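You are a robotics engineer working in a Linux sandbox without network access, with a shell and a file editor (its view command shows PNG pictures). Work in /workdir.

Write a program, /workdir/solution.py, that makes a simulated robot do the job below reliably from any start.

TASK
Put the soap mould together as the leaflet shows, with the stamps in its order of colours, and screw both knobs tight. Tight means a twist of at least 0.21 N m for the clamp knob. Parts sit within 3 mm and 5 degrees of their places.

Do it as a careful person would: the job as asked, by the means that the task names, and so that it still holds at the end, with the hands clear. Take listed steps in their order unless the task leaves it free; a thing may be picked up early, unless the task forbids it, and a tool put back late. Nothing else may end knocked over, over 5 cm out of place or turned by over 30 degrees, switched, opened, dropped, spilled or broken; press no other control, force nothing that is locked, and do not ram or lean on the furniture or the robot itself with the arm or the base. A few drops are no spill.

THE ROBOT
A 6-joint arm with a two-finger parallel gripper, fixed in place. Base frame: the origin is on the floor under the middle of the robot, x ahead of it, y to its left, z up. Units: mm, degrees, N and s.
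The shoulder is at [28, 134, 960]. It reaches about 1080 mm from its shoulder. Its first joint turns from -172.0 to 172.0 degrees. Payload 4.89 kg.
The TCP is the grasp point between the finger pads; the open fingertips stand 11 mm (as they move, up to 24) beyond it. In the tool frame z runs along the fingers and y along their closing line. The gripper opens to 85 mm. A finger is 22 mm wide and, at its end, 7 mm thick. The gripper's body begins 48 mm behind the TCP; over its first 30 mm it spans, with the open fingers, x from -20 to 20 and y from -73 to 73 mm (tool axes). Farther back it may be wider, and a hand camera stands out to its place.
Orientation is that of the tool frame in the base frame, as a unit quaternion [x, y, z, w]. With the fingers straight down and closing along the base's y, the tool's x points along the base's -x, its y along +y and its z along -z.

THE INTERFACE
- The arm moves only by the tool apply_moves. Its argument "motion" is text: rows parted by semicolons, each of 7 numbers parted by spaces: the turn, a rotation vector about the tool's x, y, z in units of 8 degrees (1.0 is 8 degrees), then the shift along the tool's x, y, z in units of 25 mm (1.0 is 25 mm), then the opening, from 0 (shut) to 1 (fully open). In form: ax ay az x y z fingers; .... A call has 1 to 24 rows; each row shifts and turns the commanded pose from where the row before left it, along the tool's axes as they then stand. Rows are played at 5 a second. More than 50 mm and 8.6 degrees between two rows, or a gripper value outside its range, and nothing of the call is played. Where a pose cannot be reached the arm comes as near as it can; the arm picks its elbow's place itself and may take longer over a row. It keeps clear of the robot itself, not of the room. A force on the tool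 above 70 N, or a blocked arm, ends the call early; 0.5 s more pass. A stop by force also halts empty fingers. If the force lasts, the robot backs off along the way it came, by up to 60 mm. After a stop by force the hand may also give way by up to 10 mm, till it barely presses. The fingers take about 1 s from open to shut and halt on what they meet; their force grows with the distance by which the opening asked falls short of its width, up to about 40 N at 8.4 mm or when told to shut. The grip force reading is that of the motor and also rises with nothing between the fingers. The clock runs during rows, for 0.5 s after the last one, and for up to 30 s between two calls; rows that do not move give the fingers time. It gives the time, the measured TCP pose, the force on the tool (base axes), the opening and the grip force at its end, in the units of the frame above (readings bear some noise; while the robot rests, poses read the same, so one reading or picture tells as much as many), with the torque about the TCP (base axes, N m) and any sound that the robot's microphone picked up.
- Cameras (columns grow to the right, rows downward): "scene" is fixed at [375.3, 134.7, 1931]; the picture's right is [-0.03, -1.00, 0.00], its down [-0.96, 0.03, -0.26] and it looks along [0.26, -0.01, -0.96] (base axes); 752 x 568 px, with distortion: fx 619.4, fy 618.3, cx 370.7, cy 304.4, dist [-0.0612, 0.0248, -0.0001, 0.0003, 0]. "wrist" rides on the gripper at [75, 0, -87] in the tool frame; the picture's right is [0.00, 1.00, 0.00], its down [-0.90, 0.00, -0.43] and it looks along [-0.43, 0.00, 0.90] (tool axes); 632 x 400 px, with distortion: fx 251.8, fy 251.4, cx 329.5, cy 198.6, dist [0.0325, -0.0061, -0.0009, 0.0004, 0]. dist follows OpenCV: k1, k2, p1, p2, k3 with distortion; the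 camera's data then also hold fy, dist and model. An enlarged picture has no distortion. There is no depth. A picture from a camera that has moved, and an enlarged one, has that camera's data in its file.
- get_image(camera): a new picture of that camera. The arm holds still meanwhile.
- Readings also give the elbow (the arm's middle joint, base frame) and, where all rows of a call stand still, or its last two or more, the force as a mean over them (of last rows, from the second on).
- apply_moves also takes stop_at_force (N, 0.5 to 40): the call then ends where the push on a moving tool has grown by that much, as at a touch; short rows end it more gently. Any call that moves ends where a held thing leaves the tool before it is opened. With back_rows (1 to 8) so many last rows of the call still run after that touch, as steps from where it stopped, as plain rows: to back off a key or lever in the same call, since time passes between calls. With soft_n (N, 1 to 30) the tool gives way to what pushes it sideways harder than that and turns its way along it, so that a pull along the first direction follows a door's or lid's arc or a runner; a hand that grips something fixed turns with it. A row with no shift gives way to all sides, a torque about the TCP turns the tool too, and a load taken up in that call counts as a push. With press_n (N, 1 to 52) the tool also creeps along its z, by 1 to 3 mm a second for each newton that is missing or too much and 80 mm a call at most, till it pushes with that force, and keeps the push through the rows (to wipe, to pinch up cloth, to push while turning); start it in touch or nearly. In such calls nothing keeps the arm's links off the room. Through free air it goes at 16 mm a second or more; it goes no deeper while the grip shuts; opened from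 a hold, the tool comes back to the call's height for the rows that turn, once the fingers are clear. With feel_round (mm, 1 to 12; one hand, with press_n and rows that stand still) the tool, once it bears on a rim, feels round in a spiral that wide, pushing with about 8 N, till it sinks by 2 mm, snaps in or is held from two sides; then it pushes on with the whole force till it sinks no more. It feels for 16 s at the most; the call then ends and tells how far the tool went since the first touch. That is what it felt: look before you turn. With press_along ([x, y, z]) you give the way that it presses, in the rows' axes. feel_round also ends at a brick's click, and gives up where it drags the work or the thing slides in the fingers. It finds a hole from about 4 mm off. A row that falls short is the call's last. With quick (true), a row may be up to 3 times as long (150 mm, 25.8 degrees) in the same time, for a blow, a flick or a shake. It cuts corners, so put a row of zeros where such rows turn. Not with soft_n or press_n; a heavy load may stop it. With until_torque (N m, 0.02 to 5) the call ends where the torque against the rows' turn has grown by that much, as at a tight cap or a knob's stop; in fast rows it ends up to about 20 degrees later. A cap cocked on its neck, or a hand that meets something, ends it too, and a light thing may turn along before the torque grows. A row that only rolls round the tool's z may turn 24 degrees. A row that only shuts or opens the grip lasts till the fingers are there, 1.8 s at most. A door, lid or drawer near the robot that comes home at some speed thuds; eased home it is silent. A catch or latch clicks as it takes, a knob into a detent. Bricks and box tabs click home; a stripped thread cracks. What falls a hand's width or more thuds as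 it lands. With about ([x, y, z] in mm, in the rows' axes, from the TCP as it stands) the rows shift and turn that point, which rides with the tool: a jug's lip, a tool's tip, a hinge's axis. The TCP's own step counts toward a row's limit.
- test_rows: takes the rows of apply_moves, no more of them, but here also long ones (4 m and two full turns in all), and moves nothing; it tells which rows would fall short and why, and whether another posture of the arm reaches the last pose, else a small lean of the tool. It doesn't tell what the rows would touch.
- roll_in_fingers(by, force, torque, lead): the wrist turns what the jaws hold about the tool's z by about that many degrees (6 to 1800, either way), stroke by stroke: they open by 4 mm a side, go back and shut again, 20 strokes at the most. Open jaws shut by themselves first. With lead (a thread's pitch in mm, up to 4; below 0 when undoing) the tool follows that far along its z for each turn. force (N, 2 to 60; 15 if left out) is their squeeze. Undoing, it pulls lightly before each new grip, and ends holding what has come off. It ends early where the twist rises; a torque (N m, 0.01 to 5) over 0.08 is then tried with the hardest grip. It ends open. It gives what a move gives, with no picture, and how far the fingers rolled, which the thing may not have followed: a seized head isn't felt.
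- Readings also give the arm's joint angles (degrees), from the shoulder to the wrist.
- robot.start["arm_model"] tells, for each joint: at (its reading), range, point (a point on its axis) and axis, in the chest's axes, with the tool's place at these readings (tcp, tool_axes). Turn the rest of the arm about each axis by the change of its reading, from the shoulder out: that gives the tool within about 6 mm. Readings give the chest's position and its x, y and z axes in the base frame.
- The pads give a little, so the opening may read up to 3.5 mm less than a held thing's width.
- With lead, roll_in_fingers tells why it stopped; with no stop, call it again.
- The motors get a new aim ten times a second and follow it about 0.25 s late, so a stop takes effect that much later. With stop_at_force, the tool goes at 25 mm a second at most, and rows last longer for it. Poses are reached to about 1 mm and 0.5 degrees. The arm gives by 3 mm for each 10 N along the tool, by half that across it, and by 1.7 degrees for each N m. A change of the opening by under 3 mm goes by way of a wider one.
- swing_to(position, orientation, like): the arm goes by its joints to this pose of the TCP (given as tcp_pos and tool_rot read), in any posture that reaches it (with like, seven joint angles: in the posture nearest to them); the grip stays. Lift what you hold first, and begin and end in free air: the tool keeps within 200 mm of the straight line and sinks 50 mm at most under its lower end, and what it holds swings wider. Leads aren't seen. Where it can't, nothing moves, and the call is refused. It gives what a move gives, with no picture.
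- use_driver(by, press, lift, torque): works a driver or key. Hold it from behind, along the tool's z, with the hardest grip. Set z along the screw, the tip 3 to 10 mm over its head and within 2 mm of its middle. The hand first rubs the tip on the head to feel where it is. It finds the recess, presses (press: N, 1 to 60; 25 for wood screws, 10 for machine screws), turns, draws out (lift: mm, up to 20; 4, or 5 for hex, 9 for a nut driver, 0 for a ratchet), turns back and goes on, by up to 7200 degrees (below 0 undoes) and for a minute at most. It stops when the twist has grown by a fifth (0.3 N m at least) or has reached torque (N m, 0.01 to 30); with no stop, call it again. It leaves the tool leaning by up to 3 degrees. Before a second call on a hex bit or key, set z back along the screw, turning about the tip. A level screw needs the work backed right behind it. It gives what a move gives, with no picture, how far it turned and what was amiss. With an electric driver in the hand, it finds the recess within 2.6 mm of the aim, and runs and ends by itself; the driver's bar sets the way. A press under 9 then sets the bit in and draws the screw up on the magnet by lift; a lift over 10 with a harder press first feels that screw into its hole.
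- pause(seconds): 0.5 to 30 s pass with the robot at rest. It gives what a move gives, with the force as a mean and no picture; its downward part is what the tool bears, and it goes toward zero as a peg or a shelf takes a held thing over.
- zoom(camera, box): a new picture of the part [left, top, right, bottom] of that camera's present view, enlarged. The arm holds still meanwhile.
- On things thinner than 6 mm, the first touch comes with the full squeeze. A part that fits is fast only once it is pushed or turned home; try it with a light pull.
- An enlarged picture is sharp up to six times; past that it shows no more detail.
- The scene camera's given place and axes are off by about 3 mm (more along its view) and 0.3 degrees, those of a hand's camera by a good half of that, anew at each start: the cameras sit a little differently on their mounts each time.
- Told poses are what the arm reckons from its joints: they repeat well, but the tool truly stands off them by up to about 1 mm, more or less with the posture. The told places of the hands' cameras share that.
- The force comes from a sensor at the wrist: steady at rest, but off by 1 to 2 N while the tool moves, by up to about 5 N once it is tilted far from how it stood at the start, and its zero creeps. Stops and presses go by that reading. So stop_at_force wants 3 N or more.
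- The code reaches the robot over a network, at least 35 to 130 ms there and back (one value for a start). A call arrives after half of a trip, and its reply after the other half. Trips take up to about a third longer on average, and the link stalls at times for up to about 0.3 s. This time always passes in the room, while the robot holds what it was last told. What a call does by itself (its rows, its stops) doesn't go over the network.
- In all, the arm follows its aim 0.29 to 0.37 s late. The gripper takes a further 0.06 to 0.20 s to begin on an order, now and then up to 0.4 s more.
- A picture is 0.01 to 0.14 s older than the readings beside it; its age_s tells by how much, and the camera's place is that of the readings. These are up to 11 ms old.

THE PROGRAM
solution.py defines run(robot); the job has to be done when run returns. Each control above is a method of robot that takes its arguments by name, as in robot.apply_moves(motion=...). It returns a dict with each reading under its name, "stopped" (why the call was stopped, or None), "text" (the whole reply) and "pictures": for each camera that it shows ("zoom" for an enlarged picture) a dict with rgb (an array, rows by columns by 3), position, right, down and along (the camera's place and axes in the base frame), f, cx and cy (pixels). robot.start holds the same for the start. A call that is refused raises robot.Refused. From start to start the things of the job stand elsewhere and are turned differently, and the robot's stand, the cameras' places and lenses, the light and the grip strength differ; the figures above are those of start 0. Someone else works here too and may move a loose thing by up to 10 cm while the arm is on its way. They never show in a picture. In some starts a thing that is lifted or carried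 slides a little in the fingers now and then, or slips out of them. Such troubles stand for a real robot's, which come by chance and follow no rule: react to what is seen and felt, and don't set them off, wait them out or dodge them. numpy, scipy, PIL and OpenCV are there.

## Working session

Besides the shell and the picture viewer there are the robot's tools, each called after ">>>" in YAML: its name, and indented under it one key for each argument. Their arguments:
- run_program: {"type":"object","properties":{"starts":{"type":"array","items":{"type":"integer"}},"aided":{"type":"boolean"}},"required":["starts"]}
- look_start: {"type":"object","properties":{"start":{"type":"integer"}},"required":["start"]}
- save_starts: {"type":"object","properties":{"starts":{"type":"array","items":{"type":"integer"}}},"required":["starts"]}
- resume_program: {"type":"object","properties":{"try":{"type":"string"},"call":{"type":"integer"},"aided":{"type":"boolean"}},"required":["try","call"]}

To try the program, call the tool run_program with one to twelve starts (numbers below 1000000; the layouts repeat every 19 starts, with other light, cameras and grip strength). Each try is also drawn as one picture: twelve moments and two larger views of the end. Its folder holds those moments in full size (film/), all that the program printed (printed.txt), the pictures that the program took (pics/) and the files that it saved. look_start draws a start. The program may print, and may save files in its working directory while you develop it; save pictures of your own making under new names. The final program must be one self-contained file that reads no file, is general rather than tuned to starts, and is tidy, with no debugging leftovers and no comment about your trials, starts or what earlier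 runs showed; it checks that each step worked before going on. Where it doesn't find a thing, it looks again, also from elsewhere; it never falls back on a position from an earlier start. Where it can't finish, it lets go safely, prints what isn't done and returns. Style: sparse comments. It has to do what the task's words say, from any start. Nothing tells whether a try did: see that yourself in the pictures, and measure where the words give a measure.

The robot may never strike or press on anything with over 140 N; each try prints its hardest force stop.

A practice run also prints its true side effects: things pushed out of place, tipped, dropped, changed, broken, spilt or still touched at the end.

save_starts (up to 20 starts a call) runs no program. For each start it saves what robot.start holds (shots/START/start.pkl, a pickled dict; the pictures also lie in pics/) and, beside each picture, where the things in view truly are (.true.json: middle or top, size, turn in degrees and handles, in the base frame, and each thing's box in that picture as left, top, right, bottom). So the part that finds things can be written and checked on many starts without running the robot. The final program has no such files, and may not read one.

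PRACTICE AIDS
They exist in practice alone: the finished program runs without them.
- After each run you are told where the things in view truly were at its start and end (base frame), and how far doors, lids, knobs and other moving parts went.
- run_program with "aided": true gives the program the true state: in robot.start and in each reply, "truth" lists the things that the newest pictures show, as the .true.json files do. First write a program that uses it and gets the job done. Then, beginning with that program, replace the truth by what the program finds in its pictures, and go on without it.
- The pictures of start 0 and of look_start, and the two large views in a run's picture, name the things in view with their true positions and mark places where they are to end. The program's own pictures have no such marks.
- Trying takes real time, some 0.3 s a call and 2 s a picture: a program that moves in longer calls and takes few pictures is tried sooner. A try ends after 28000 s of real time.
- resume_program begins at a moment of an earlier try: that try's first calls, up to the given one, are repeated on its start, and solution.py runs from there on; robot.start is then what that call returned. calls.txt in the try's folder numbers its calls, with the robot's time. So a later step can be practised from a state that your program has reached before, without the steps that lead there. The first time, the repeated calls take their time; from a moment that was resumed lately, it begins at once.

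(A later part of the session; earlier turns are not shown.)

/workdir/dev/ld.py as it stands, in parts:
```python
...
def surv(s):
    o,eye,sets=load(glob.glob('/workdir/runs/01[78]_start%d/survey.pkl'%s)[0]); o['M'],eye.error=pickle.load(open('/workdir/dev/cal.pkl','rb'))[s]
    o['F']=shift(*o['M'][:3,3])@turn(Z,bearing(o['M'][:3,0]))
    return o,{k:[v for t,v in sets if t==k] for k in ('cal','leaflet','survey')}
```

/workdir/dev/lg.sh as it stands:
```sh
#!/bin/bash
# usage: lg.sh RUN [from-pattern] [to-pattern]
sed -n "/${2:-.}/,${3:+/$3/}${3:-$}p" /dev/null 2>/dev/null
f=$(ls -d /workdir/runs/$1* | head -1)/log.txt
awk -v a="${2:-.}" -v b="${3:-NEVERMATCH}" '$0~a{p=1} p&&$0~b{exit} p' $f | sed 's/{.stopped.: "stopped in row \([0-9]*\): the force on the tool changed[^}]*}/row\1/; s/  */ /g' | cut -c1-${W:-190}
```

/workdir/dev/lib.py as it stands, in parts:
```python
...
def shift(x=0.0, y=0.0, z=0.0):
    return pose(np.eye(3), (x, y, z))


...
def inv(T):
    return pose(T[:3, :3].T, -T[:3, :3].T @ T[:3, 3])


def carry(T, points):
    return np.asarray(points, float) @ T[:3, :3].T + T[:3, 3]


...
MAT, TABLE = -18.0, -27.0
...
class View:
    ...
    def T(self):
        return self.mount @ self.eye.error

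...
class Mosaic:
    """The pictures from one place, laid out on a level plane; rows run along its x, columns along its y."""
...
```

>>> run_program:
  starts: [81,100,79,98]

```text
start 81: the program ran to its end; ended at 451 s after 323 calls; force stops 0; side effects: none; picture: runs/028_start81/film.png
truly, at the start (base frame, mm): mould side middle [452.0, 220.0, 746.0], turned -90.0 degrees; mould end middle [655.0, 390.0, 769.0], turned 0.0 degrees; clamp bar middle [715.0, -175.0, 759.0], turned -90.0 degrees; mould side middle [515.0, 175.0, 771.0], turned -90.0 degrees; mould end middle [682.0, 681.0, 745.0], turned 29.0 degrees; clamp bar middle [715.0, -241.0, 759.0], turned -90.0 degrees; long divider middle [655.0, 477.0, 769.0], turned 0.0 degrees; short divider middle [655.0, 516.0, 769.0], turned 0.0 degrees; short divider middle [655.0, 555.0, 769.0], turned 0.0 degrees; short divider middle [655.0, 594.0, 769.0], turned 0.0 degrees; flower stamp middle [656.0, -332.0, 746.0], turned -71.0 degrees; star stamp middle [586.0, 45.0, 755.0], turned 174.0 degrees; ring stamp middle [730.0, -375.0, 746.0], turned -26.0 degrees; pearl stamp middle [584.0, 125.0, 755.0], turned -105.0 degrees; ring stamp middle [958.0, -65.0, 746.0], turned 42.0 degrees; pearl stamp middle [457.0, -2.0, 746.0], turned 52.0 degrees
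truly, at the end (base frame, mm): mould side middle [637.0, 175.0, 784.0], turned -90.0 degrees; mould end middle [715.0, 298.0, 787.0], turned -180.0 degrees; clamp bar middle [715.0, -175.0, 759.0], turned -90.0 degrees; mould side middle [793.0, 175.0, 784.0], turned 90.0 degrees; mould end middle [716.0, 52.0, 787.0], turned 0.0 degrees; clamp bar middle [715.0, -241.0, 759.0], turned -90.0 degrees; long divider middle [655.0, 477.0, 769.0], turned 0.0 degrees; short divider middle [655.0, 516.0, 769.0], turned 0.0 degrees; short divider middle [655.0, 555.0, 769.0], turned 0.0 degrees; short divider middle [655.0, 594.0, 769.0], turned 0.0 degrees; flower stamp middle [656.0, -332.0, 746.0], turned -71.0 degrees; star stamp middle [586.0, 45.0, 755.0], turned 174.0 degrees; ring stamp middle [730.0, -375.0, 746.0], turned -26.0 degrees; pearl stamp middle [584.0, 125.0, 755.0], turned -105.0 degrees; ring stamp middle [958.0, -65.0, 746.0], turned 42.0 degrees; pearl stamp middle [457.0, -2.0, 746.0], turned 52.0 degrees
the fingers did not close on the mould end; trying again
The mould is together and both knobs are tight.

start 100: the program ran to its end; ended at 669 s after 501 calls; force stops 1, the hardest at 70 N; side effects: none; picture: runs/028_start100/film.png
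truly, at the start (base frame, mm): mould side middle [452.0, 220.0, 746.0], turned -90.0 degrees; mould end middle [655.0, 390.0, 769.0], turned 0.0 degrees; clamp bar middle [715.0, -175.0, 759.0], turned -90.0 degrees; mould side middle [515.0, 175.0, 771.0], turned -90.0 degrees; mould end middle [682.0, 681.0, 745.0], turned 29.0 degrees; clamp bar middle [715.0, -241.0, 759.0], turned -90.0 degrees; long divider middle [655.0, 477.0, 769.0], turned 0.0 degrees; short divider middle [655.0, 516.0, 769.0], turned 0.0 degrees; short divider middle [655.0, 555.0, 769.0], turned 0.0 degrees; short divider middle [655.0, 594.0, 769.0], turned 0.0 degrees; flower stamp middle [656.0, -332.0, 746.0], turned -71.0 degrees; star stamp middle [586.0, 45.0, 755.0], turned 174.0 degrees; ring stamp middle [730.0, -375.0, 746.0], turned -26.0 degrees; pearl stamp middle [584.0, 125.0, 755.0], turned -105.0 degrees; ring stamp middle [958.0, -65.0, 746.0], turned 42.0 degrees; pearl stamp middle [457.0, -2.0, 746.0], turned 52.0 degrees
truly, at the end (base frame, mm): mould side middle [489.0, 295.0, 751.0], turned -90.0 degrees; mould end middle [684.0, 388.0, 769.0], turned -1.0 degrees; clamp bar middle [735.0, -178.0, 759.0], turned -91.0 degrees; mould side middle [819.0, 171.0, 784.0], turned 89.0 degrees; mould end middle [682.0, 681.0, 745.0], turned 29.0 degrees; clamp bar middle [734.0, -244.0, 759.0], turned -91.0 degrees; long divider middle [686.0, 475.0, 769.0], turned -1.0 degrees; short divider middle [686.0, 514.0, 769.0], turned -1.0 degrees; short divider middle [687.0, 553.0, 769.0], turned -1.0 degrees; short divider middle [687.0, 592.0, 769.0], turned -1.0 degrees; flower stamp middle [656.0, -332.0, 746.0], turned -71.0 degrees; star stamp middle [610.0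, 44.0, 755.0], turned 173.0 degrees; ring stamp middle [730.0, -375.0, 746.0], turned -26.0 degrees; pearl stamp middle [609.0, 124.0, 755.0], turned -106.0 degrees; ring stamp middle [958.0, -65.0, 746.0], turned 42.0 degrees; pearl stamp middle [457.0, -2.0, 746.0], turned 52.0 degrees
the fingers did not close on the mould side; trying again
the fingers did not close on the mould side; trying again
the fingers did not close on the mould side; trying again
the fingers did not close on the mould side; trying again
a mould side is not where it was; trying again
the fingers did not close on the mould side; trying again
a mould side is not where it was; trying again
a mould side is not where it was; trying again
a mould side is not where it was; trying again
Stopped: the mould side could not be fitted.
Not done: mould side, mould end, mould end.

start 79: the program ran to its end; ended at 410 s after 306 calls; force stops 0; side effects: none; picture: runs/028_start79/film.png
truly, at the start (base frame, mm): mould side middle [617.0, 175.0, 771.0], turned -90.0 degrees; mould end middle [705.0, 390.0, 769.0], turned 0.0 degrees; clamp bar middle [902.0, -168.0, 755.0], turned -77.0 degrees; mould side middle [565.0, 175.0, 771.0], turned -90.0 degrees; mould end middle [717.0, 655.0, 745.0], turned 176.0 degrees; clamp bar middle [765.0, -241.0, 759.0], turned -90.0 degrees; long divider middle [705.0, 477.0, 769.0], turned 0.0 degrees; short divider middle [705.0, 516.0, 769.0], turned 0.0 degrees; short divider middle [705.0, 555.0, 769.0], turned 0.0 degrees; short divider middle [705.0, 594.0, 769.0], turned 0.0 degrees; flower stamp middle [771.0, -364.0, 746.0], turned -113.0 degrees; star stamp middle [593.0, -240.0, 755.0], turned -166.0 degrees; ring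 stamp middle [637.0, -354.0, 746.0], turned -149.0 degrees; pearl stamp middle [543.0, -109.0, 755.0], turned -8.0 degrees; ring stamp middle [507.0, 24.0, 746.0], turned -21.0 degrees; pearl stamp middle [516.0, 167.0, 752.0], turned -90.0 degrees
truly, at the end (base frame, mm): mould side middle [843.0, 175.0, 784.0], turned 90.0 degrees; mould end middle [766.0, 298.0, 787.0], turned -180.0 degrees; clamp bar middle [902.0, -168.0, 755.0], turned -77.0 degrees; mould side middle [687.0, 175.0, 784.0], turned -90.0 degrees; mould end middle [766.0, 52.0, 787.0], turned -180.0 degrees; clamp bar middle [765.0, -241.0, 759.0], turned -90.0 degrees; long divider middle [705.0, 477.0, 769.0], turned 0.0 degrees; short divider middle [705.0, 516.0, 769.0], turned 0.0 degrees; short divider middle [705.0, 555.0, 769.0], turned 0.0 degrees; short divider middle [705.0, 594.0, 769.0], turned 0.0 degrees; flower stamp middle [771.0, -364.0, 746.0], turned -113.0 degrees; star stamp middle [593.0, -240.0, 755.0], turned -166.0 degrees; ring stamp middle [637.0, -354.0, 746.0], turned -149.0 degrees; pearl stamp middle [543.0, -109.0, 755.0], turned -8.0 degrees; ring stamp middle [507.0, 24.0, 746.0], turned -21.0 degrees; pearl stamp middle [516.0, 167.0, 752.0], turned -90.0 degrees
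the fingers did not close on the mould end; trying again
a mould end is not where it was; trying again
The mould is together and both knobs are tight.

start 98: the program ran to its end; ended at 563 s after 428 calls; force stops 0; side effects: none; picture: runs/028_start98/film.png
truly, at the start (base frame, mm): mould side middle [617.0, 175.0, 771.0], turned -90.0 degrees; mould end middle [705.0, 390.0, 769.0], turned 0.0 degrees; clamp bar middle [902.0, -168.0, 755.0], turned -77.0 degrees; mould side middle [565.0, 175.0, 771.0], turned -90.0 degrees; mould end middle [717.0, 655.0, 745.0], turned 176.0 degrees; clamp bar middle [765.0, -241.0, 759.0], turned -90.0 degrees; long divider middle [705.0, 477.0, 769.0], turned 0.0 degrees; short divider middle [705.0, 516.0, 769.0], turned 0.0 degrees; short divider middle [705.0, 555.0, 769.0], turned 0.0 degrees; short divider middle [705.0, 594.0, 769.0], turned 0.0 degrees; flower stamp middle [771.0, -364.0, 746.0], turned -113.0 degrees; star stamp middle [593.0, -240.0, 755.0], turned -166.0 degrees; ring stamp middle [637.0, -354.0, 746.0], turned -149.0 degrees; pearl stamp middle [543.0, -109.0, 755.0], turned -8.0 degrees; ring stamp middle [507.0, 24.0, 746.0], turned -21.0 degrees; pearl stamp middle [516.0, 167.0, 752.0], turned -90.0 degrees
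truly, at the end (base frame, mm): mould side middle [844.0, 176.0, 784.0], turned 90.0 degrees; mould end middle [765.0, 298.0, 787.0], turned -180.0 degrees; clamp bar middle [902.0, -168.0, 755.0], turned -77.0 degrees; mould side middle [688.0, 175.0, 784.0], turned -90.0 degrees; mould end middle [766.0, 52.0, 787.0], turned -180.0 degrees; clamp bar middle [765.0, -241.0, 759.0], turned -90.0 degrees; long divider middle [705.0, 477.0, 769.0], turned 0.0 degrees; short divider middle [705.0, 516.0, 769.0], turned 0.0 degrees; short divider middle [705.0, 555.0, 769.0], turned 0.0 degrees; short divider middle [705.0, 594.0, 769.0], turned 0.0 degrees; flower stamp middle [771.0, -364.0, 746.0], turned -113.0 degrees; star stamp middle [593.0, -240.0, 755.0], turned -166.0 degrees; ring stamp middle [637.0, -354.0, 746.0], turned -149.0 degrees; pearl stamp middle [543.0, -109.0, 755.0], turned -8.0 degrees; ring stamp middle [507.0, 24.0, 746.0], turned -21.0 degrees; pearl stamp middle [516.0, 167.0, 752.0], turned -90.0 degrees
the fingers did not close on the mould end; trying again
the fingers did not close on the mould end; trying again
the fingers did not close on the mould end; trying again
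the move ended early: stopped in row 7: the held thing left the tool; the commanded pose is now the measured one; trying again
the mould end has left the fingers; trying again
The mould is together and both knobs are tight.
```

```bash
cd /workdir; W=200 dev/lg.sh 028_start100 "PLACE 17" | grep -v "stock#" | head -64; for s in 81 79 98; do echo == $s; W=200 dev/lg.sh 028_start$s "PLACE 17" | grep -B7 -A3 "TROUBLE\|shut" | grep -v "stock#\|^--" | grep "TROUBLE\|shut\|inspect\|SLID\|pick#"; done
```

```text
 86 112.2 PLACE 17 mould side
 92 119.6 inspect#5 mould side [-262.9 44.7 -20.8 90. -0.1 89.9] [-0.1 -0.4 0.1] 0.94
 92 119.6 plan stage c33.2 play 14 tool [-304.3 62.7 -20.7 90. -0.1 89.9] -> [ 190. -412. 37. 180. 0. 90.]
 96 127.5 pick#6 [ 0.1 -0.3 -0.6 0.1 0. -0.1] 0.93
 106 141.2 apply_moves {'stopped': 'stopped in row 2: the held thing left the tool; the commanded pose is now the measured one'} F [-6.2, -0.7, -2.1] w 18.4 3.5 z 767.7
 108 145.7 apply_moves {} F [-16.0, -0.9, 0.2] w 17.3 6.6 z 776.7
 109 146.9 apply_moves {} F [-17.8, 0.9, 2.4] w 14.1 6.7 z 781.2
 110 148.2 apply_moves {} F [-17.4, -0.3, 4.0] w 14.1 6.1 z 785.2
 111 149.4 apply_moves {} F [-18.2, 0.6, 6.9] w 11.5 5.3 z 789.8
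 112 150.6 apply_moves {} F [-20.1, 1.0, 9.9] w 11.2 5.1 z 793.5
 113 151.8 apply_moves {} F [-21.5, -0.1, 13.7] w 11.2 4.7 z 798.2
 114 153.0 apply_moves {} F [-18.8, 0.1, 18.1] w 0.0 24.1 z 800.1
 115 154.4 apply_moves {} F [-18.7, 0.1, 18.2] w 0.0 24.0 z 800.1
 115 155.7 TROUBLE the fingers did not close on the mould side
 116 155.7 apply_moves {} F [-18.8, 0.2, 18.2] w 0.0 24.2 z 800.1
 124 168.6 inspect#7 mould side [-259.1 45. -20.8 90.1 -0.1 89.8] [0.3 0.3 4.4] 0.94
 124 168.6 plan stage c33.2 play 14 tool [-300.5 63.2 -20.7 90.1 -0.1 89.8] -> [ 190. -412. 37. 180. 0. 90.]
 128 176.6 pick#8 [ 0.2 -0.2 -0.3 0. 0. -0.1] 0.95
 142 197.9 apply_moves {} F [-17.7, 0.6, 3.9] w 13.1 5.9 z 784.4
 143 199.2 apply_moves {} F [-19.4, -0.7, 6.0] w 13.1 6.0 z 788.6
 144 200.4 apply_moves {} F [-18.7, -0.3, 9.0] w 10.4 5.2 z 792.9
 145 201.6 apply_moves {} F [-20.2, 0.7, 12.9] w 10.4 4.0 z 797.1
 146 202.8 apply_moves {} F [-20.1, -1.8, 17.4] w 0.0 24.1 z 798.8
 147 204.2 apply_moves {} F [-20.1, -1.9, 17.1] w 0.0 24.6 z 798.8
 147 205.4 TROUBLE the fingers did not close on the mould side
 148 205.4 apply_moves {} F [-20.1, -1.6, 17.4] w 0.0 23.3 z 798.8
 156 218.3 inspect#9 mould side [-256.1 45. -20.7 90.2 -0.1 89.7] [-0.2 0.3 3.4] 0.95
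 156 218.3 plan stage c30.0 play 14 tool [-297.5 63.2 -20.5 -90.2 0.1 -90.3] -> [ 190. -448. 37. 180. 0. 90.]
 160 224.6 pick#10 [ 0. -0.4 -0.6 -0.3 -0.1 -0.1] 0.91
 168 235.1 apply_moves {} F [-14.1, -4.1, 5.3] w 20.8 6.0 z 760.3
 173 241.2 apply_moves {} F [-16.2, -1.2, 0.9] w 13.1 6.1 z 775.4
 174 242.4 apply_moves {} F [-17.0, 1.0, 2.2] w 13.1 5.1 z 779.3
 175 243.6 apply_moves {} F [-16.8, 1.1, 3.2] w 12.8 4.7 z 782.3
 176 244.8 apply_moves {} F [-19.3, 1.1, 6.5] w 11.2 4.5 z 786.7
 177 246.1 apply_moves {} F [-17.3, 1.0, 7.5] w 10.9 3.7 z 789.6
 178 247.3 apply_moves {} F [-19.6, -1.4, 13.1] w 0.0 23.9 z 791.2
 179 248.7 apply_moves {} F [-16.2, -1.2, 10.6] w 0.0 23.9 z 791.0
 179 249.9 TROUBLE the fingers did not close on the mould side
 180 249.9 apply_moves {} F [-16.2, -1.3, 10.6] w 0.0 23.9 z 791.0
 188 262.8 inspect#11 mould side [-251. 45.4 -18.2 77.5 -1. 89.7] [0.4 2.9 5.7] 0.79
 188 262.8 plan stage c29.2 play 14 tool [-255.3 45.1 1.1 -167.5 1. -90.3] -> [-225.5 120. 7.8 180. 0. -90. ]
 192 270.6 pick#12 [ 0.1 -0.4 -0.2 0. -0.1 -0. ] 0.77
 199 280.5 apply_moves {} F [-15.8, 0.0, 23.6] w 0.0 23.7 z 774.9
 200 282.1 apply_moves {} F [-15.6, -0.4, 23.5] w 0.0 23.9 z 774.9
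 200 283.3 TROUBLE the fingers did not close on the mould side
 201 283.3 apply_moves {} F [-15.9, -0.1, 23.4] w 0.0 24.3 z 774.9
 209 294.4 inspect#13 mould side [-257.2 45.1 -20.7 90.2 -0.1 90.1] [-0.4 -0.7 -6.5] 0.51
 209 294.4 TROUBLE a mould side is not where it was
 231 316.9 inspect#18 mould side [-234.4 45.3 -20.8 90.3 -0.1 89. ] [-0. -0.5 -0.1] 0.89
 231 316.9 plan stage c42.7 play 7 tool [-234.3 45.2 4.2 179.7 0.1 -91. ] -> [-225.5 120. 13. 180. 0. -90. ]
 235 324.2 pick#19 [-0. 0. 0.2 -0.1 0. 0.1] 0.98
 240 330.7 apply_moves {'stopped': 'stopped in row 1: the force on the tool passed its limit at 70 N (the readings are from after the stop); the commanded pose is now the measured one'} F [0.0, -0.3, 
 241 333.4 TROUBLE the fingers did not close on the mould side
 250 343.5 inspect#20 mould side [-235.5 45.3 -15. 73.2 -0.3 89.3] [ 0.1 5.8 -1.2] 0.61
 250 343.5 TROUBLE a mould side is not where it was
 272 364.3 inspect#25 mould side [-253. 45.8 -20.8 90.2 -0.1 88.8] [ 0.1 -0.1 0.2] 0.92
 272 364.3 plan stage c42.7 play 7 tool [-252.9 45.8 4.2 179.8 0.1 -91.2] -> [-225.5 120. 13. 180. 0. -90. ]
 276 371.1 pick#26 [ 0. -0. -0. 0. 0. 0.] 0.95
 287 386.9 hold#27 [-0. 0. 0.2 0. -0.1 0.2] 0.96 w 44.8 
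 290 389.9 hold#28 [-0. -0. 0.2 -0.1 -0. -0.1] 0.96 w 44.8 
 303 407.8 inspect#29 mould side [-224.9 120.2 -15.1 103.7 -0.1 -90.6] [ 0.2 -3.1 -0.3] 0.94
 303 407.8 plan stage c29.1 play 14 tool [-229.7 120.2 4.1 -166.3 -0.1 -90.6] -> [-225.5 120. 7.8 180. 0. -90. ]
 307 414.3 pick#30 [ 0.9 0. -0.7 0. 0. -0.1] 0.21
 307 414.3 TROUBLE a mould side is not where it was
== 81
 93 117.9 inspect#5 mould side [-263.2 44.8 -20.5 90. -0. -90.1] [-0. 0.3 0. ] 0.93
 97 125.3 pick#6 [ 0.2 -0.1 -0.5 0. -0.1 0. ] 0.96
 116 151.1 shut mould side [-0.9 -1.3 0. 0.3 -0.3 -0.1] F [-4.1 -0.2 -2.1] M [-0.16, 0.26, 0.0]
 132 174.3 inspect#9 mould side [ 189.8 -427.9 -4.2 0.3 0. -89.9] [-1.6 -0.7 2.6] 0.97
 202 281.4 pick#21 [ 0.4 -0.1 -0. 0. -0. 0. ] 0.95
 225 313.2 inspect#24 mould end [-227.7 339. -12.7 -90. 0.1 90.2] [-0.6 -0.3 -0.1] 0.94
 229 318.5 pick#25 [-0.4 0.1 0. -0.2 0. -0.1] 0.80
 248 347.2 TROUBLE the fingers did not close on the mould end
 255 357.8 inspect#26 mould end [-222.2 339.2 -12.5 -89.9 0.2 90.2] [ 0.7 -0.2 -5.6] 0.96
 259 363.5 pick#27 [-0.4 0.2 0.1 -0.2 -0. -0.2] 0.84
 278 389.2 shut mould end [-0.1 0.4 0.6 -0.2 -0.1 0. ] F [-0.6 0.1 -0.1] M [-0.06, 0.06, 0.01]
 281 391.1 hold#28 [ 3.7 0.6 6. 0.2 9.3 -0.4] 0.86 w 10.2 SLID
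 293 408.7 inspect#30 mould end [-198.3 201.5 2.3 -0.1 0. 90. ] [ 1.3 -2.4 2. ] 0.96
== 79
 165 218.8 pick#17 [-0.5 0.4 0. 0. 0.1 -0.1] 0.93
 187 249.9 inspect#20 mould end [-228.4 119.1 -13.1 90. 0. -89.9] [1.1 0.3 0.1] 0.95
 191 257.3 pick#21 [ 0.2 0.3 0.1 -0.3 -0. 0. ] 0.96
 207 279.7 TROUBLE the fingers did not close on the mould end
 214 291.2 inspect#22 mould end [-222.6 119.2 -13.4 90.2 -0. -90.2] [-0.3 -0.6 -5.9] 0.95
 218 298.9 pick#23 [ 0.1 0.4 0.3 -0.3 -0.2 -0. ] 0.95
 236 320.9 shut mould end [-0.1 -0.3 0.8 -0.2 -0.2 0.3] F [ 0.6 -0.5 0.1] M [0.07, 0.18, 0.09]
 254 348.1 inspect#26 mould end [-201.5 199.2 2. 179.9 -0. 91.3] [-0.2 1.5 -1.6] 0.38
 254 348.1 TROUBLE a mould end is not where it was
== 98
 162 212.4 pick#17 [ 0.6 0. -0.1 -0. -0.1 0. ] 0.96
 185 243.3 inspect#20 mould end [-227.5 119.8 -12.8 90. 0. -90.3] [0.3 0.4 0.1] 0.98
 189 250.6 pick#21 [-0.2 0.3 -0.2 -0.2 0. -0.1] 0.94
 208 275.4 TROUBLE the fingers did not close on the mould end
 215 286.6 inspect#22 mould end [-222.3 119.7 -12.9 89.9 0. -89.8] [ 0.3 -0.5 -5. ] 0.98
 219 294.0 pick#23 [-0. 0.2 -0.1 -0.2 0.1 -0. ] 0.90
 237 318.6 TROUBLE the fingers did not close on the mould end
 244 329.6 inspect#24 mould end [-216.7 119.8 -13. 90. 0.1 -89.4] [ 0. -0.3 -5.4] 0.98
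 248 339.5 pick#25 [-0.3 -0.1 0. -0. -0. 0.1] 0.89
 273 371.2 inspect#28 mould end [-227.2 120.1 -13. 90. 0.1 -90.1] [ 0.1 -0.6 -0.1] 0.98
 277 378.5 pick#29 [ 0. 0.5 0. -0.1 -0.1 -0. ] 0.97
 296 404.5 TROUBLE the fingers did not close on the mould end
 303 415.7 inspect#30 mould end [-222.3 119.9 -12.8 90. 0.1 -90.2] [ 0.1 -0.3 -5. ] 0.97
 307 423.4 pick#31 [-0.4 0.4 -0.2 -0. 0.1 -0.1] 0.95
 326 446.4 shut mould end [-0.5 0.3 0.3 -0. 0.1 0.1] F [ 1.3 0.5 -0.7] M [0.08, 0.09, -0.03]
 329 448.2 hold#32 [-0.8 -0.2 9.3 -0.1 0.3 -0.3] 0.76 w 10.5 SLID
 330 450.7 TROUBLE the move ended early: stopped in row 7: the held thing left the tool; the commanded pose is now the measured one
 351 467.9 inspect#37 mould end [-266.3 119.9 -22.3 89.9 -0.1 88.2] [-0.1 -0.2 0. ] 0.98
 355 475.1 pick#38 [-0.6 0.1 1. 0.2 -0.2 -0.2] 0.92
 374 498.0 shut mould end [ 0. 0.1 0.2 -0.1 -0.1 -0.4] F [0.7 1.4 0.6] M [-0.11, 0.13, 0.01]
 375 499.9 TROUBLE the mould end has left the fingers
```

```bash
cd /workdir; cat dev/t4.py | head -30; cat dev/ld.py | head -40
```

```text
from ld import *
import lib
W=pickle.load(open('dev/leaf.pkl','rb'))
lib.DEBUG='-v' in sys.argv
for s in [int(a) for a in sys.argv[1:] if a!='-v']:
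    o,d=surv(s); F=o['F']; t=time.time()
    b=Bench(None); b.set_mould(o['M']); b.set_leaflet(W[s][0])
    take_stock(d["survey"],b,(-290,330),(-665,665),W[s][1],(MAT,TABLE))
    errs=[]
    for tr in o['truth']:
        p=min(b.parts,key=lambda p:np.linalg.norm(p.T[:3,3]-tr['centre'])); e=p.T[:3,3]-tr['centre']
        tilt=angle(p.T[:3,2],Z); errs.append((e,tilt,tr,p))
    m=np.median([e[0] for e in errs],axis=0)
    print(s,round(time.time()-t),'s missing',[(sh.name,b.missing(sh)) for sh in KIT if b.missing(sh)],'bias',m,[(tr['name'],(e-m).round(1).tolist(),round(tilt),tr['tilt']) for e,tilt,tr,p in errs if np.abs(e-m).max()>2 or min(abs(tilt-tr['tilt']),abs(180-tilt-tr['tilt']))>3 or (tilt>100 and p.shape not in (SIDE,END))],flush=True)
    pickle.dump([(p.shape.name,p.T) for p in b.parts],open('dev/stock%d.pkl'%s,'wb'))
import sys,pickle,cv2,numpy as np,json,glob,time
sys.path.insert(0,'/workdir/dev')
from lib import *
import vw
np.set_printoptions(precision=2,suppress=True,linewidth=170)
class FakeEye:
    def __init__(s,bias=None): s.error=np.eye(4); s.bias=np.eye(4) if bias is None else bias
def mkview(d,eye):
    v=View.__new__(View); v.eye=eye; v.opening=d['opening']; v.rgb=cv2.imdecode(d['rgb'],1); v.told=d['told']; v.f=d['f']; v.centre=d['centre']; v.levels={}
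    return v
def load(path):
    o=pickle.load(open(path,'rb')); eye=FakeEye()
    return o,eye,[(t,[mkview(d,eye) for d in ds]) for t,ds in o['sets']]
def draw(view,items,solids=(),k=2):
    im=cv2.resize(view.rgb,None,fx=k,fy=k,interpolation=cv2.INTER_CUBIC)
    for shape,T in items:
        for tr in traces_of(shape,T,[view],solids):
            for u in view.project(carry(T,tr.edges[:,:3])):
                cv2.circle(im,tuple(np.round((u*k+(k-1)/2)*16).astype(int)),16,(255,0,255),-1,cv2.LINE_AA,4)
    return im
def p6(T): return np.r_[T[:3,3],Rotation.from_matrix(T[:3,:3]).as_euler('xyz',degrees=True)]
def surv(s):
    o,eye,sets=load(glob.glob('/workdir/runs/01[78]_start%d/survey.pkl'%s)[0]); o['M'],eye.error=pickle.load(open('/workdir/dev/cal.pkl','rb'))[s]
    o['F']=shift(*o['M'][:3,3])@turn(Z,bearing(o['M'][:3,0]))
    return o,{k:[v for t,v in sets if t==k] for k in ('cal','leaflet','survey')}
```

```bash
cd /workdir; cat > /tmp/t.py <<'E'
from ld import *
for s in range(19,38):
    o,d=surv(s); F=o['F']; views=sum(d['survey'],[]); out=[]
    for y0,y1 in ((-600,-470),(-300,-100),(100,300),(470,600)):
        m=Mosaic([v for v in views if carry(inv(F),v.T[:3,3])[0]>-260],F@shift(z=TABLE-1),(-310,-225),(y0,y1),1.0)
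        g=np.median(m.rgb.astype(float).sum(2),axis=1); dg=np.diff(g)
        out.append((int(dg[:60].argmax()-310+1),int(m.valid[:40].mean()*100)))
    print(s,F[:2,3].round(),out)
E
./py /tmp/t.py
```

```text
19 [813. 128.] [(-278, 100), (-279, 100), (-278, 100), (-279, 100)]
20 [665. 325.] [(-279, 100), (-279, 100), (-278, 100), (-268, 0)]
21 [713. 275.] [(-278, 100), (-278, 100), (-262, 100), (-291, 50)]
22 [764. 176.] [(-278, 100), (-278, 100), (-278, 100), (-279, 100)]
23 [715. 274.] [(-279, 100), (-279, 100), (-278, 100), (-286, 40)]
24 [716. 175.] [(-278, 100), (-278, 100), (-288, 100), (-279, 100)]
25 [616. 326.] [(-279, 100), (-279, 100), (-278, 100), (-282, 30)]
26 [768. 274.] [(-278, 100), (-278, 100), (-278, 100), (-278, 18)]
27 [814. 123.] [(-278, 100), (-278, 100), (-278, 100), (-279, 100)]
28 [666. 327.] [(-278, 100), (-279, 100), (-278, 100), (-260, 0)]
29 [615. 124.] [(-279, 100), (-279, 100), (-279, 100), (-279, 100)]
30 [617. 276.] [(-279, 100), (-279, 100), (-279, 100), (-279, 100)]
31 [664. 177.] [(-279, 100), (-279, 100), (-279, 100), (-279, 100)]
32 [664. 174.] [(-278, 100), (-278, 100), (-279, 100), (-279, 100)]
33 [815. 225.] [(-278, 100), (-278, 100), (-278, 100), (-291, 50)]
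34 [667. 226.] [(-279, 100), (-279, 100), (-279, 100), (-279, 100)]
35 [666. 274.] [(-279, 100), (-279, 100), (-278, 100), (-306, 87)]
36 [817. 224.] [(-279, 100), (-278, 100), (-278, 100), (-290, 47)]
37 [765. 174.] [(-278, 100), (-278, 100), (-278, 100), (-279, 100)]
```

```bash
cd /workdir; W=200 dev/lg.sh 022_start62 "PLACE 9" | grep -v "stock#" | head -40; W=200 dev/lg.sh 028_start100 "inspect#29" | grep -v "stock#" | head -40
```

```text
 313 420.4 PLACE 9 mould side
 319 427.7 inspect#52 mould side [-263.2 44.4 -21. -89.9 0.1 -90.1] [ 0.3 -0.1 -0. ] 0.96
 319 427.7 plan stage c29.6 play 7 tool [-263.3 44.4 4. -179.9 0.1 -90.1] -> [-200. 80. 13. 180. 0. -90.]
 323 452.7 pick#53 [ 0. 0.1 0.1 0. 0. -0. ] 0.92
 328 458.7 apply_moves {} F [-4.3, -0.3, 17.0] w 0.0 32.0 z 776.0
 329 460.8 apply_moves {} F [-4.0, -0.4, 16.9] w 0.0 32.0 z 776.0
 329 461.9 TROUBLE the fingers did not close on the mould side
 330 461.9 apply_moves {} F [-4.2, -0.4, 16.9] w 0.0 32.1 z 776.0
 338 472.1 inspect#54 mould side [-264. 44.3 -17.9 104.4 0.1 -90. ] [ 0.1 -3.3 -0.8] 0.64
 338 472.1 TROUBLE a mould side is not where it was
 360 493.8 inspect#59 mould side [-272.3 44.6 -20.7 90.4 0. 89.8] [-0.1 -0. 0.1] 0.95
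 360 493.8 plan stage c29.1 play 7 tool [-272.1 44.6 4.3 179.6 -0. -90.2] -> [-200. 80. 13. -180. 0. -90.]
 364 503.4 pick#60 [-0. -0. -0.2 -0.1 0. 0.2] 0.98
 376 518.9 hold#61 [-0.4 -0.1 -0.1 -0. 0.4 -0.2] 0.96 w 44.9 
 379 521.5 hold#62 [-0.2 0.2 0.3 0.1 -0.3 0.2] 0.96 w 44.9 
 384 527.6 apply_moves row8 F [-0.4, 0.0, 0.6] w 44.9 41.2 z 778.4
 392 537.8 inspect#63 mould side [-200.5 80.6 -12.2 90. 0. -90.3] [ 0.4 -0.7 -0. ] 0.94
 392 537.8 plan stage c13.6 play 14 tool [-200.5 74.5 7.8 -180. 37. -90.3] -> [-200. 100. 142.7 180. -53. -90. ]
 396 546.2 pick#64 [-0.6 0. 0.1 0. 0. -0.1] 0.70
 404 555.7 hold#65 [-1. 0.1 0. 0. -0.3 0.1] 0.97 w 44.9 
 409 561.3 hold#66 [-0. -0.1 0. 0. 0. 0. ] 0.98 w 44.9 
 411 563.3 apply_moves row7 F [-0.7, 0.7, -1.8] w 44.9 40.9 z 910.2
 413 566.5 apply_moves {'heard': 'thud'} F [-0.2, 0.4, -2.7] w 55.6 0.1 z 935.2
 419 579.6 inspect#67 mould side [-197.4 79.5 137.7 -95.1 -89.3 94. ] [ 1.3 -0.5 -2.6] 0.29
 419 579.6 TROUBLE a mould side is not where it was
 441 599.4 inspect#72 mould side [-200.2 -95.2 -12.1 90.3 0.1 -90. ] [ 0.1 -0.3 -0.1] 0.95
 441 599.4 plan stage c13.4 play 14 tool [-200.3 -101.3 7.9 179.7 -37.1 90.2] -> [ -50. -530. 133.7 180. 53. 90. ]
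 446 611.1 pick#73 [ 0.3 0.1 0. -0.1 -0. 0. ] 0.97
 455 620.8 hold#74 [ 0.2 0.1 0. 0.1 0. -0. ] 0.97 w 44.9 
 459 626.5 hold#75 [-0.1 -0.2 0.1 -0. 0.1 0.1] 0.97 w 44.9 
 461 628.8 apply_moves row8 F [-0.8, 0.1, -1.8] w 44.9 40.6 z 900.9
 468 644.2 inspect#76 mould side [ -53.7 -553.2 130.2 6.5 88.4 7.4] [-1.4 -3.2 -3.5] 0.27
 468 644.2 TROUBLE a mould side is not where it was
 520 701.8 inspect#85 mould side [ -87. -4.7 -0.1 -171.4 0.4 89.9] [-3.1 0.8 2.1] 0.48
 520 701.8 TROUBLE a mould side is not where it was
 542 720.6 inspect#90 mould side [-95.8 0.2 20.1 177.8 -0.7 90.3] [-3.2 2.5 -0.2] 0.54
 542 720.6 TROUBLE a mould side is not where it was
 564 739.0 inspect#95 mould side [-95.8 -2.6 22.2 1.5 -0.4 -90.1] [ 1.6 -4. -0.4] 0.54
 564 739.0 TROUBLE a mould side is not where it was
 586 757.1 inspect#100 mould side [-97.4 9.3 22.4 179.9 -0.7 90.3] [-1.3 1.7 -0.9] 0.55
 303 407.8 inspect#29 mould side [-224.9 120.2 -15.1 103.7 -0.1 -90.6] [ 0.2 -3.1 -0.3] 0.94
 303 407.8 plan stage c29.1 play 14 tool [-229.7 120.2 4.1 -166.3 -0.1 -90.6] -> [-225.5 120. 7.8 180. 0. -90. ]
 307 414.3 pick#30 [ 0.9 0. -0.7 0. 0. -0.1] 0.21
 307 414.3 TROUBLE a mould side is not where it was
 314 421.2 inspect#31 mould side [-227.6 124.1 -12.1 -90. -0. -90.5] [-4. 3.6 1.8] 0.26
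 314 421.2 TROUBLE a mould side is not where it was
 335 440.6 inspect#36 mould side [-247.1 63.9 -20.7 89.8 0.1 -90.8] [ 0.2 -0.3 0. ] 0.92
 335 440.6 plan stage c42.7 play 7 tool [-247.1 63.9 4.2 179.8 0.1 -90.8] -> [-225.5 120. 13. 180. 0. -90. ]
 339 447.2 pick#37 [-0.3 -0.1 -0.2 0. -0. -0.1] 0.97
 350 462.9 hold#38 [-0.1 0. 0.1 0. -0.2 -0.1] 0.96 w 44.8 
 353 466.0 hold#39 [-0.1 -0. 0.1 -0.1 -0.1 -0. ] 0.96 w 44.8 
 358 473.1 apply_moves row7 F [-0.2, -0.5, 0.4] w 44.8 33.3 z 778.0
 366 483.6 inspect#40 mould side [-224.9 119.3 -15.5 104.1 -0. -91. ] [ 0.1 -3.4 -1.1] 0.94
 366 483.6 plan stage c29.1 play 14 tool [-229.7 119.4 3.7 -165.9 -0. -91. ] -> [-225.5 120. 7.8 180. 0. -90. ]
 370 489.7 pick#41 [-0.3 -0. 0.1 0.1 0. -0.2] 0.97
 380 503.3 hold#42 [ 0.4 0.1 -0. 0.2 -0. 0.2] 0.94 w 44.8 
 383 506.5 hold#43 [-0. -0.1 0.1 -0.1 -0.2 -0. ] 0.96 w 44.8 
 396 524.2 inspect#44 mould side [-224.9 120.1 -15.3 103.7 -0.1 -90.6] [ 0.2 -3.2 -0.4] 0.94
 396 524.2 plan stage c29.1 play 14 tool [-229.6 120.2 4. -166.3 -0.1 -90.6] -> [-225.5 120. 7.8 180. 0. -90. ]
 400 530.4 pick#45 [-0. -0.1 0.1 0.2 0. -0.2] 0.97
 411 545.9 hold#46 [-0. 0.1 -0. 0.2 -0.1 -0.4] 0.96 w 45.1 
 414 549.0 hold#47 [-0.1 -0. 0.2 -0. -0.1 -0. ] 0.96 w 45.1 
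 425 563.8 inspect#48 mould side [-224.8 119.2 -15.2 104.1 -0. -90.6] [ 0.3 -3.1 -0.1] 0.94
 425 563.8 plan stage c29.1 play 14 tool [-229.6 119.3 4. -165.9 -0. -90.6] -> [-225.5 120. 7.8 180. 0. -90. ]
 429 570.4 pick#49 [-0.2 -0.1 -0.2 0.1 -0. -0.1] 0.97
 437 581.2 hold#50 [-0.2 0.1 0. 0.1 -0.3 -0. ] 0.94 w 44.8 
 440 584.2 hold#51 [-0.1 -0.1 0.2 -0. -0.1 -0. ] 0.96 w 44.8 
 442 586.1 apply_moves row8 F [-0.7, -0.9, 0.5] w 44.8 33.7 z 774.5
 450 596.7 inspect#52 mould side [-224.8 119.6 -15.3 103.7 -0.1 -90.5] [ 0.3 -3.2 -0.4] 0.94
 450 596.7 plan stage c29.1 play 14 tool [-229.5 119.7 4. -166.3 -0.1 -90.5] -> [-225.5 120. 7.8 180. 0. -90. ]
 454 602.6 pick#53 [-0.3 -0. -0.1 0.2 -0. -0.2] 0.97
 465 617.9 hold#54 [ 0.2 0.1 -0.1 0.4 -0.3 0.2] 0.95 w 44.8 
 468 620.8 hold#55 [-0.1 -0.1 0.1 0.1 -0.1 -0. ] 0.96 w 44.8 
 473 627.8 apply_moves row8 F [-0.4, -0.6, -0.4] w 44.8 33.1 z 774.9
 481 638.3 inspect#56 mould side [-225.3 119.6 -15.2 102.9 -0.2 -90.2] [ 0.5 -3.1 0.1] 0.94
 481 638.3 plan stage c29.1 play 14 tool [-229.7 119.7 4.1 -167.1 -0.2 -90.2] -> [-225.5 120. 7.8 180. 0. -90. ]
 485 644.3 pick#57 [-0.3 -0.2 0.2 0.2 0. -0.2] 0.96
 493 654.6 hold#58 [ 0.1 0.1 -0. 0.3 -0. 0. ] 0.96 w 44.8 
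 496 657.7 hold#59 [-0.1 -0.1 0.2 0.1 -0.1 -0. ] 0.96 w 44.8 
 500 665.0 TROUBLE the mould side could not be fitted
```

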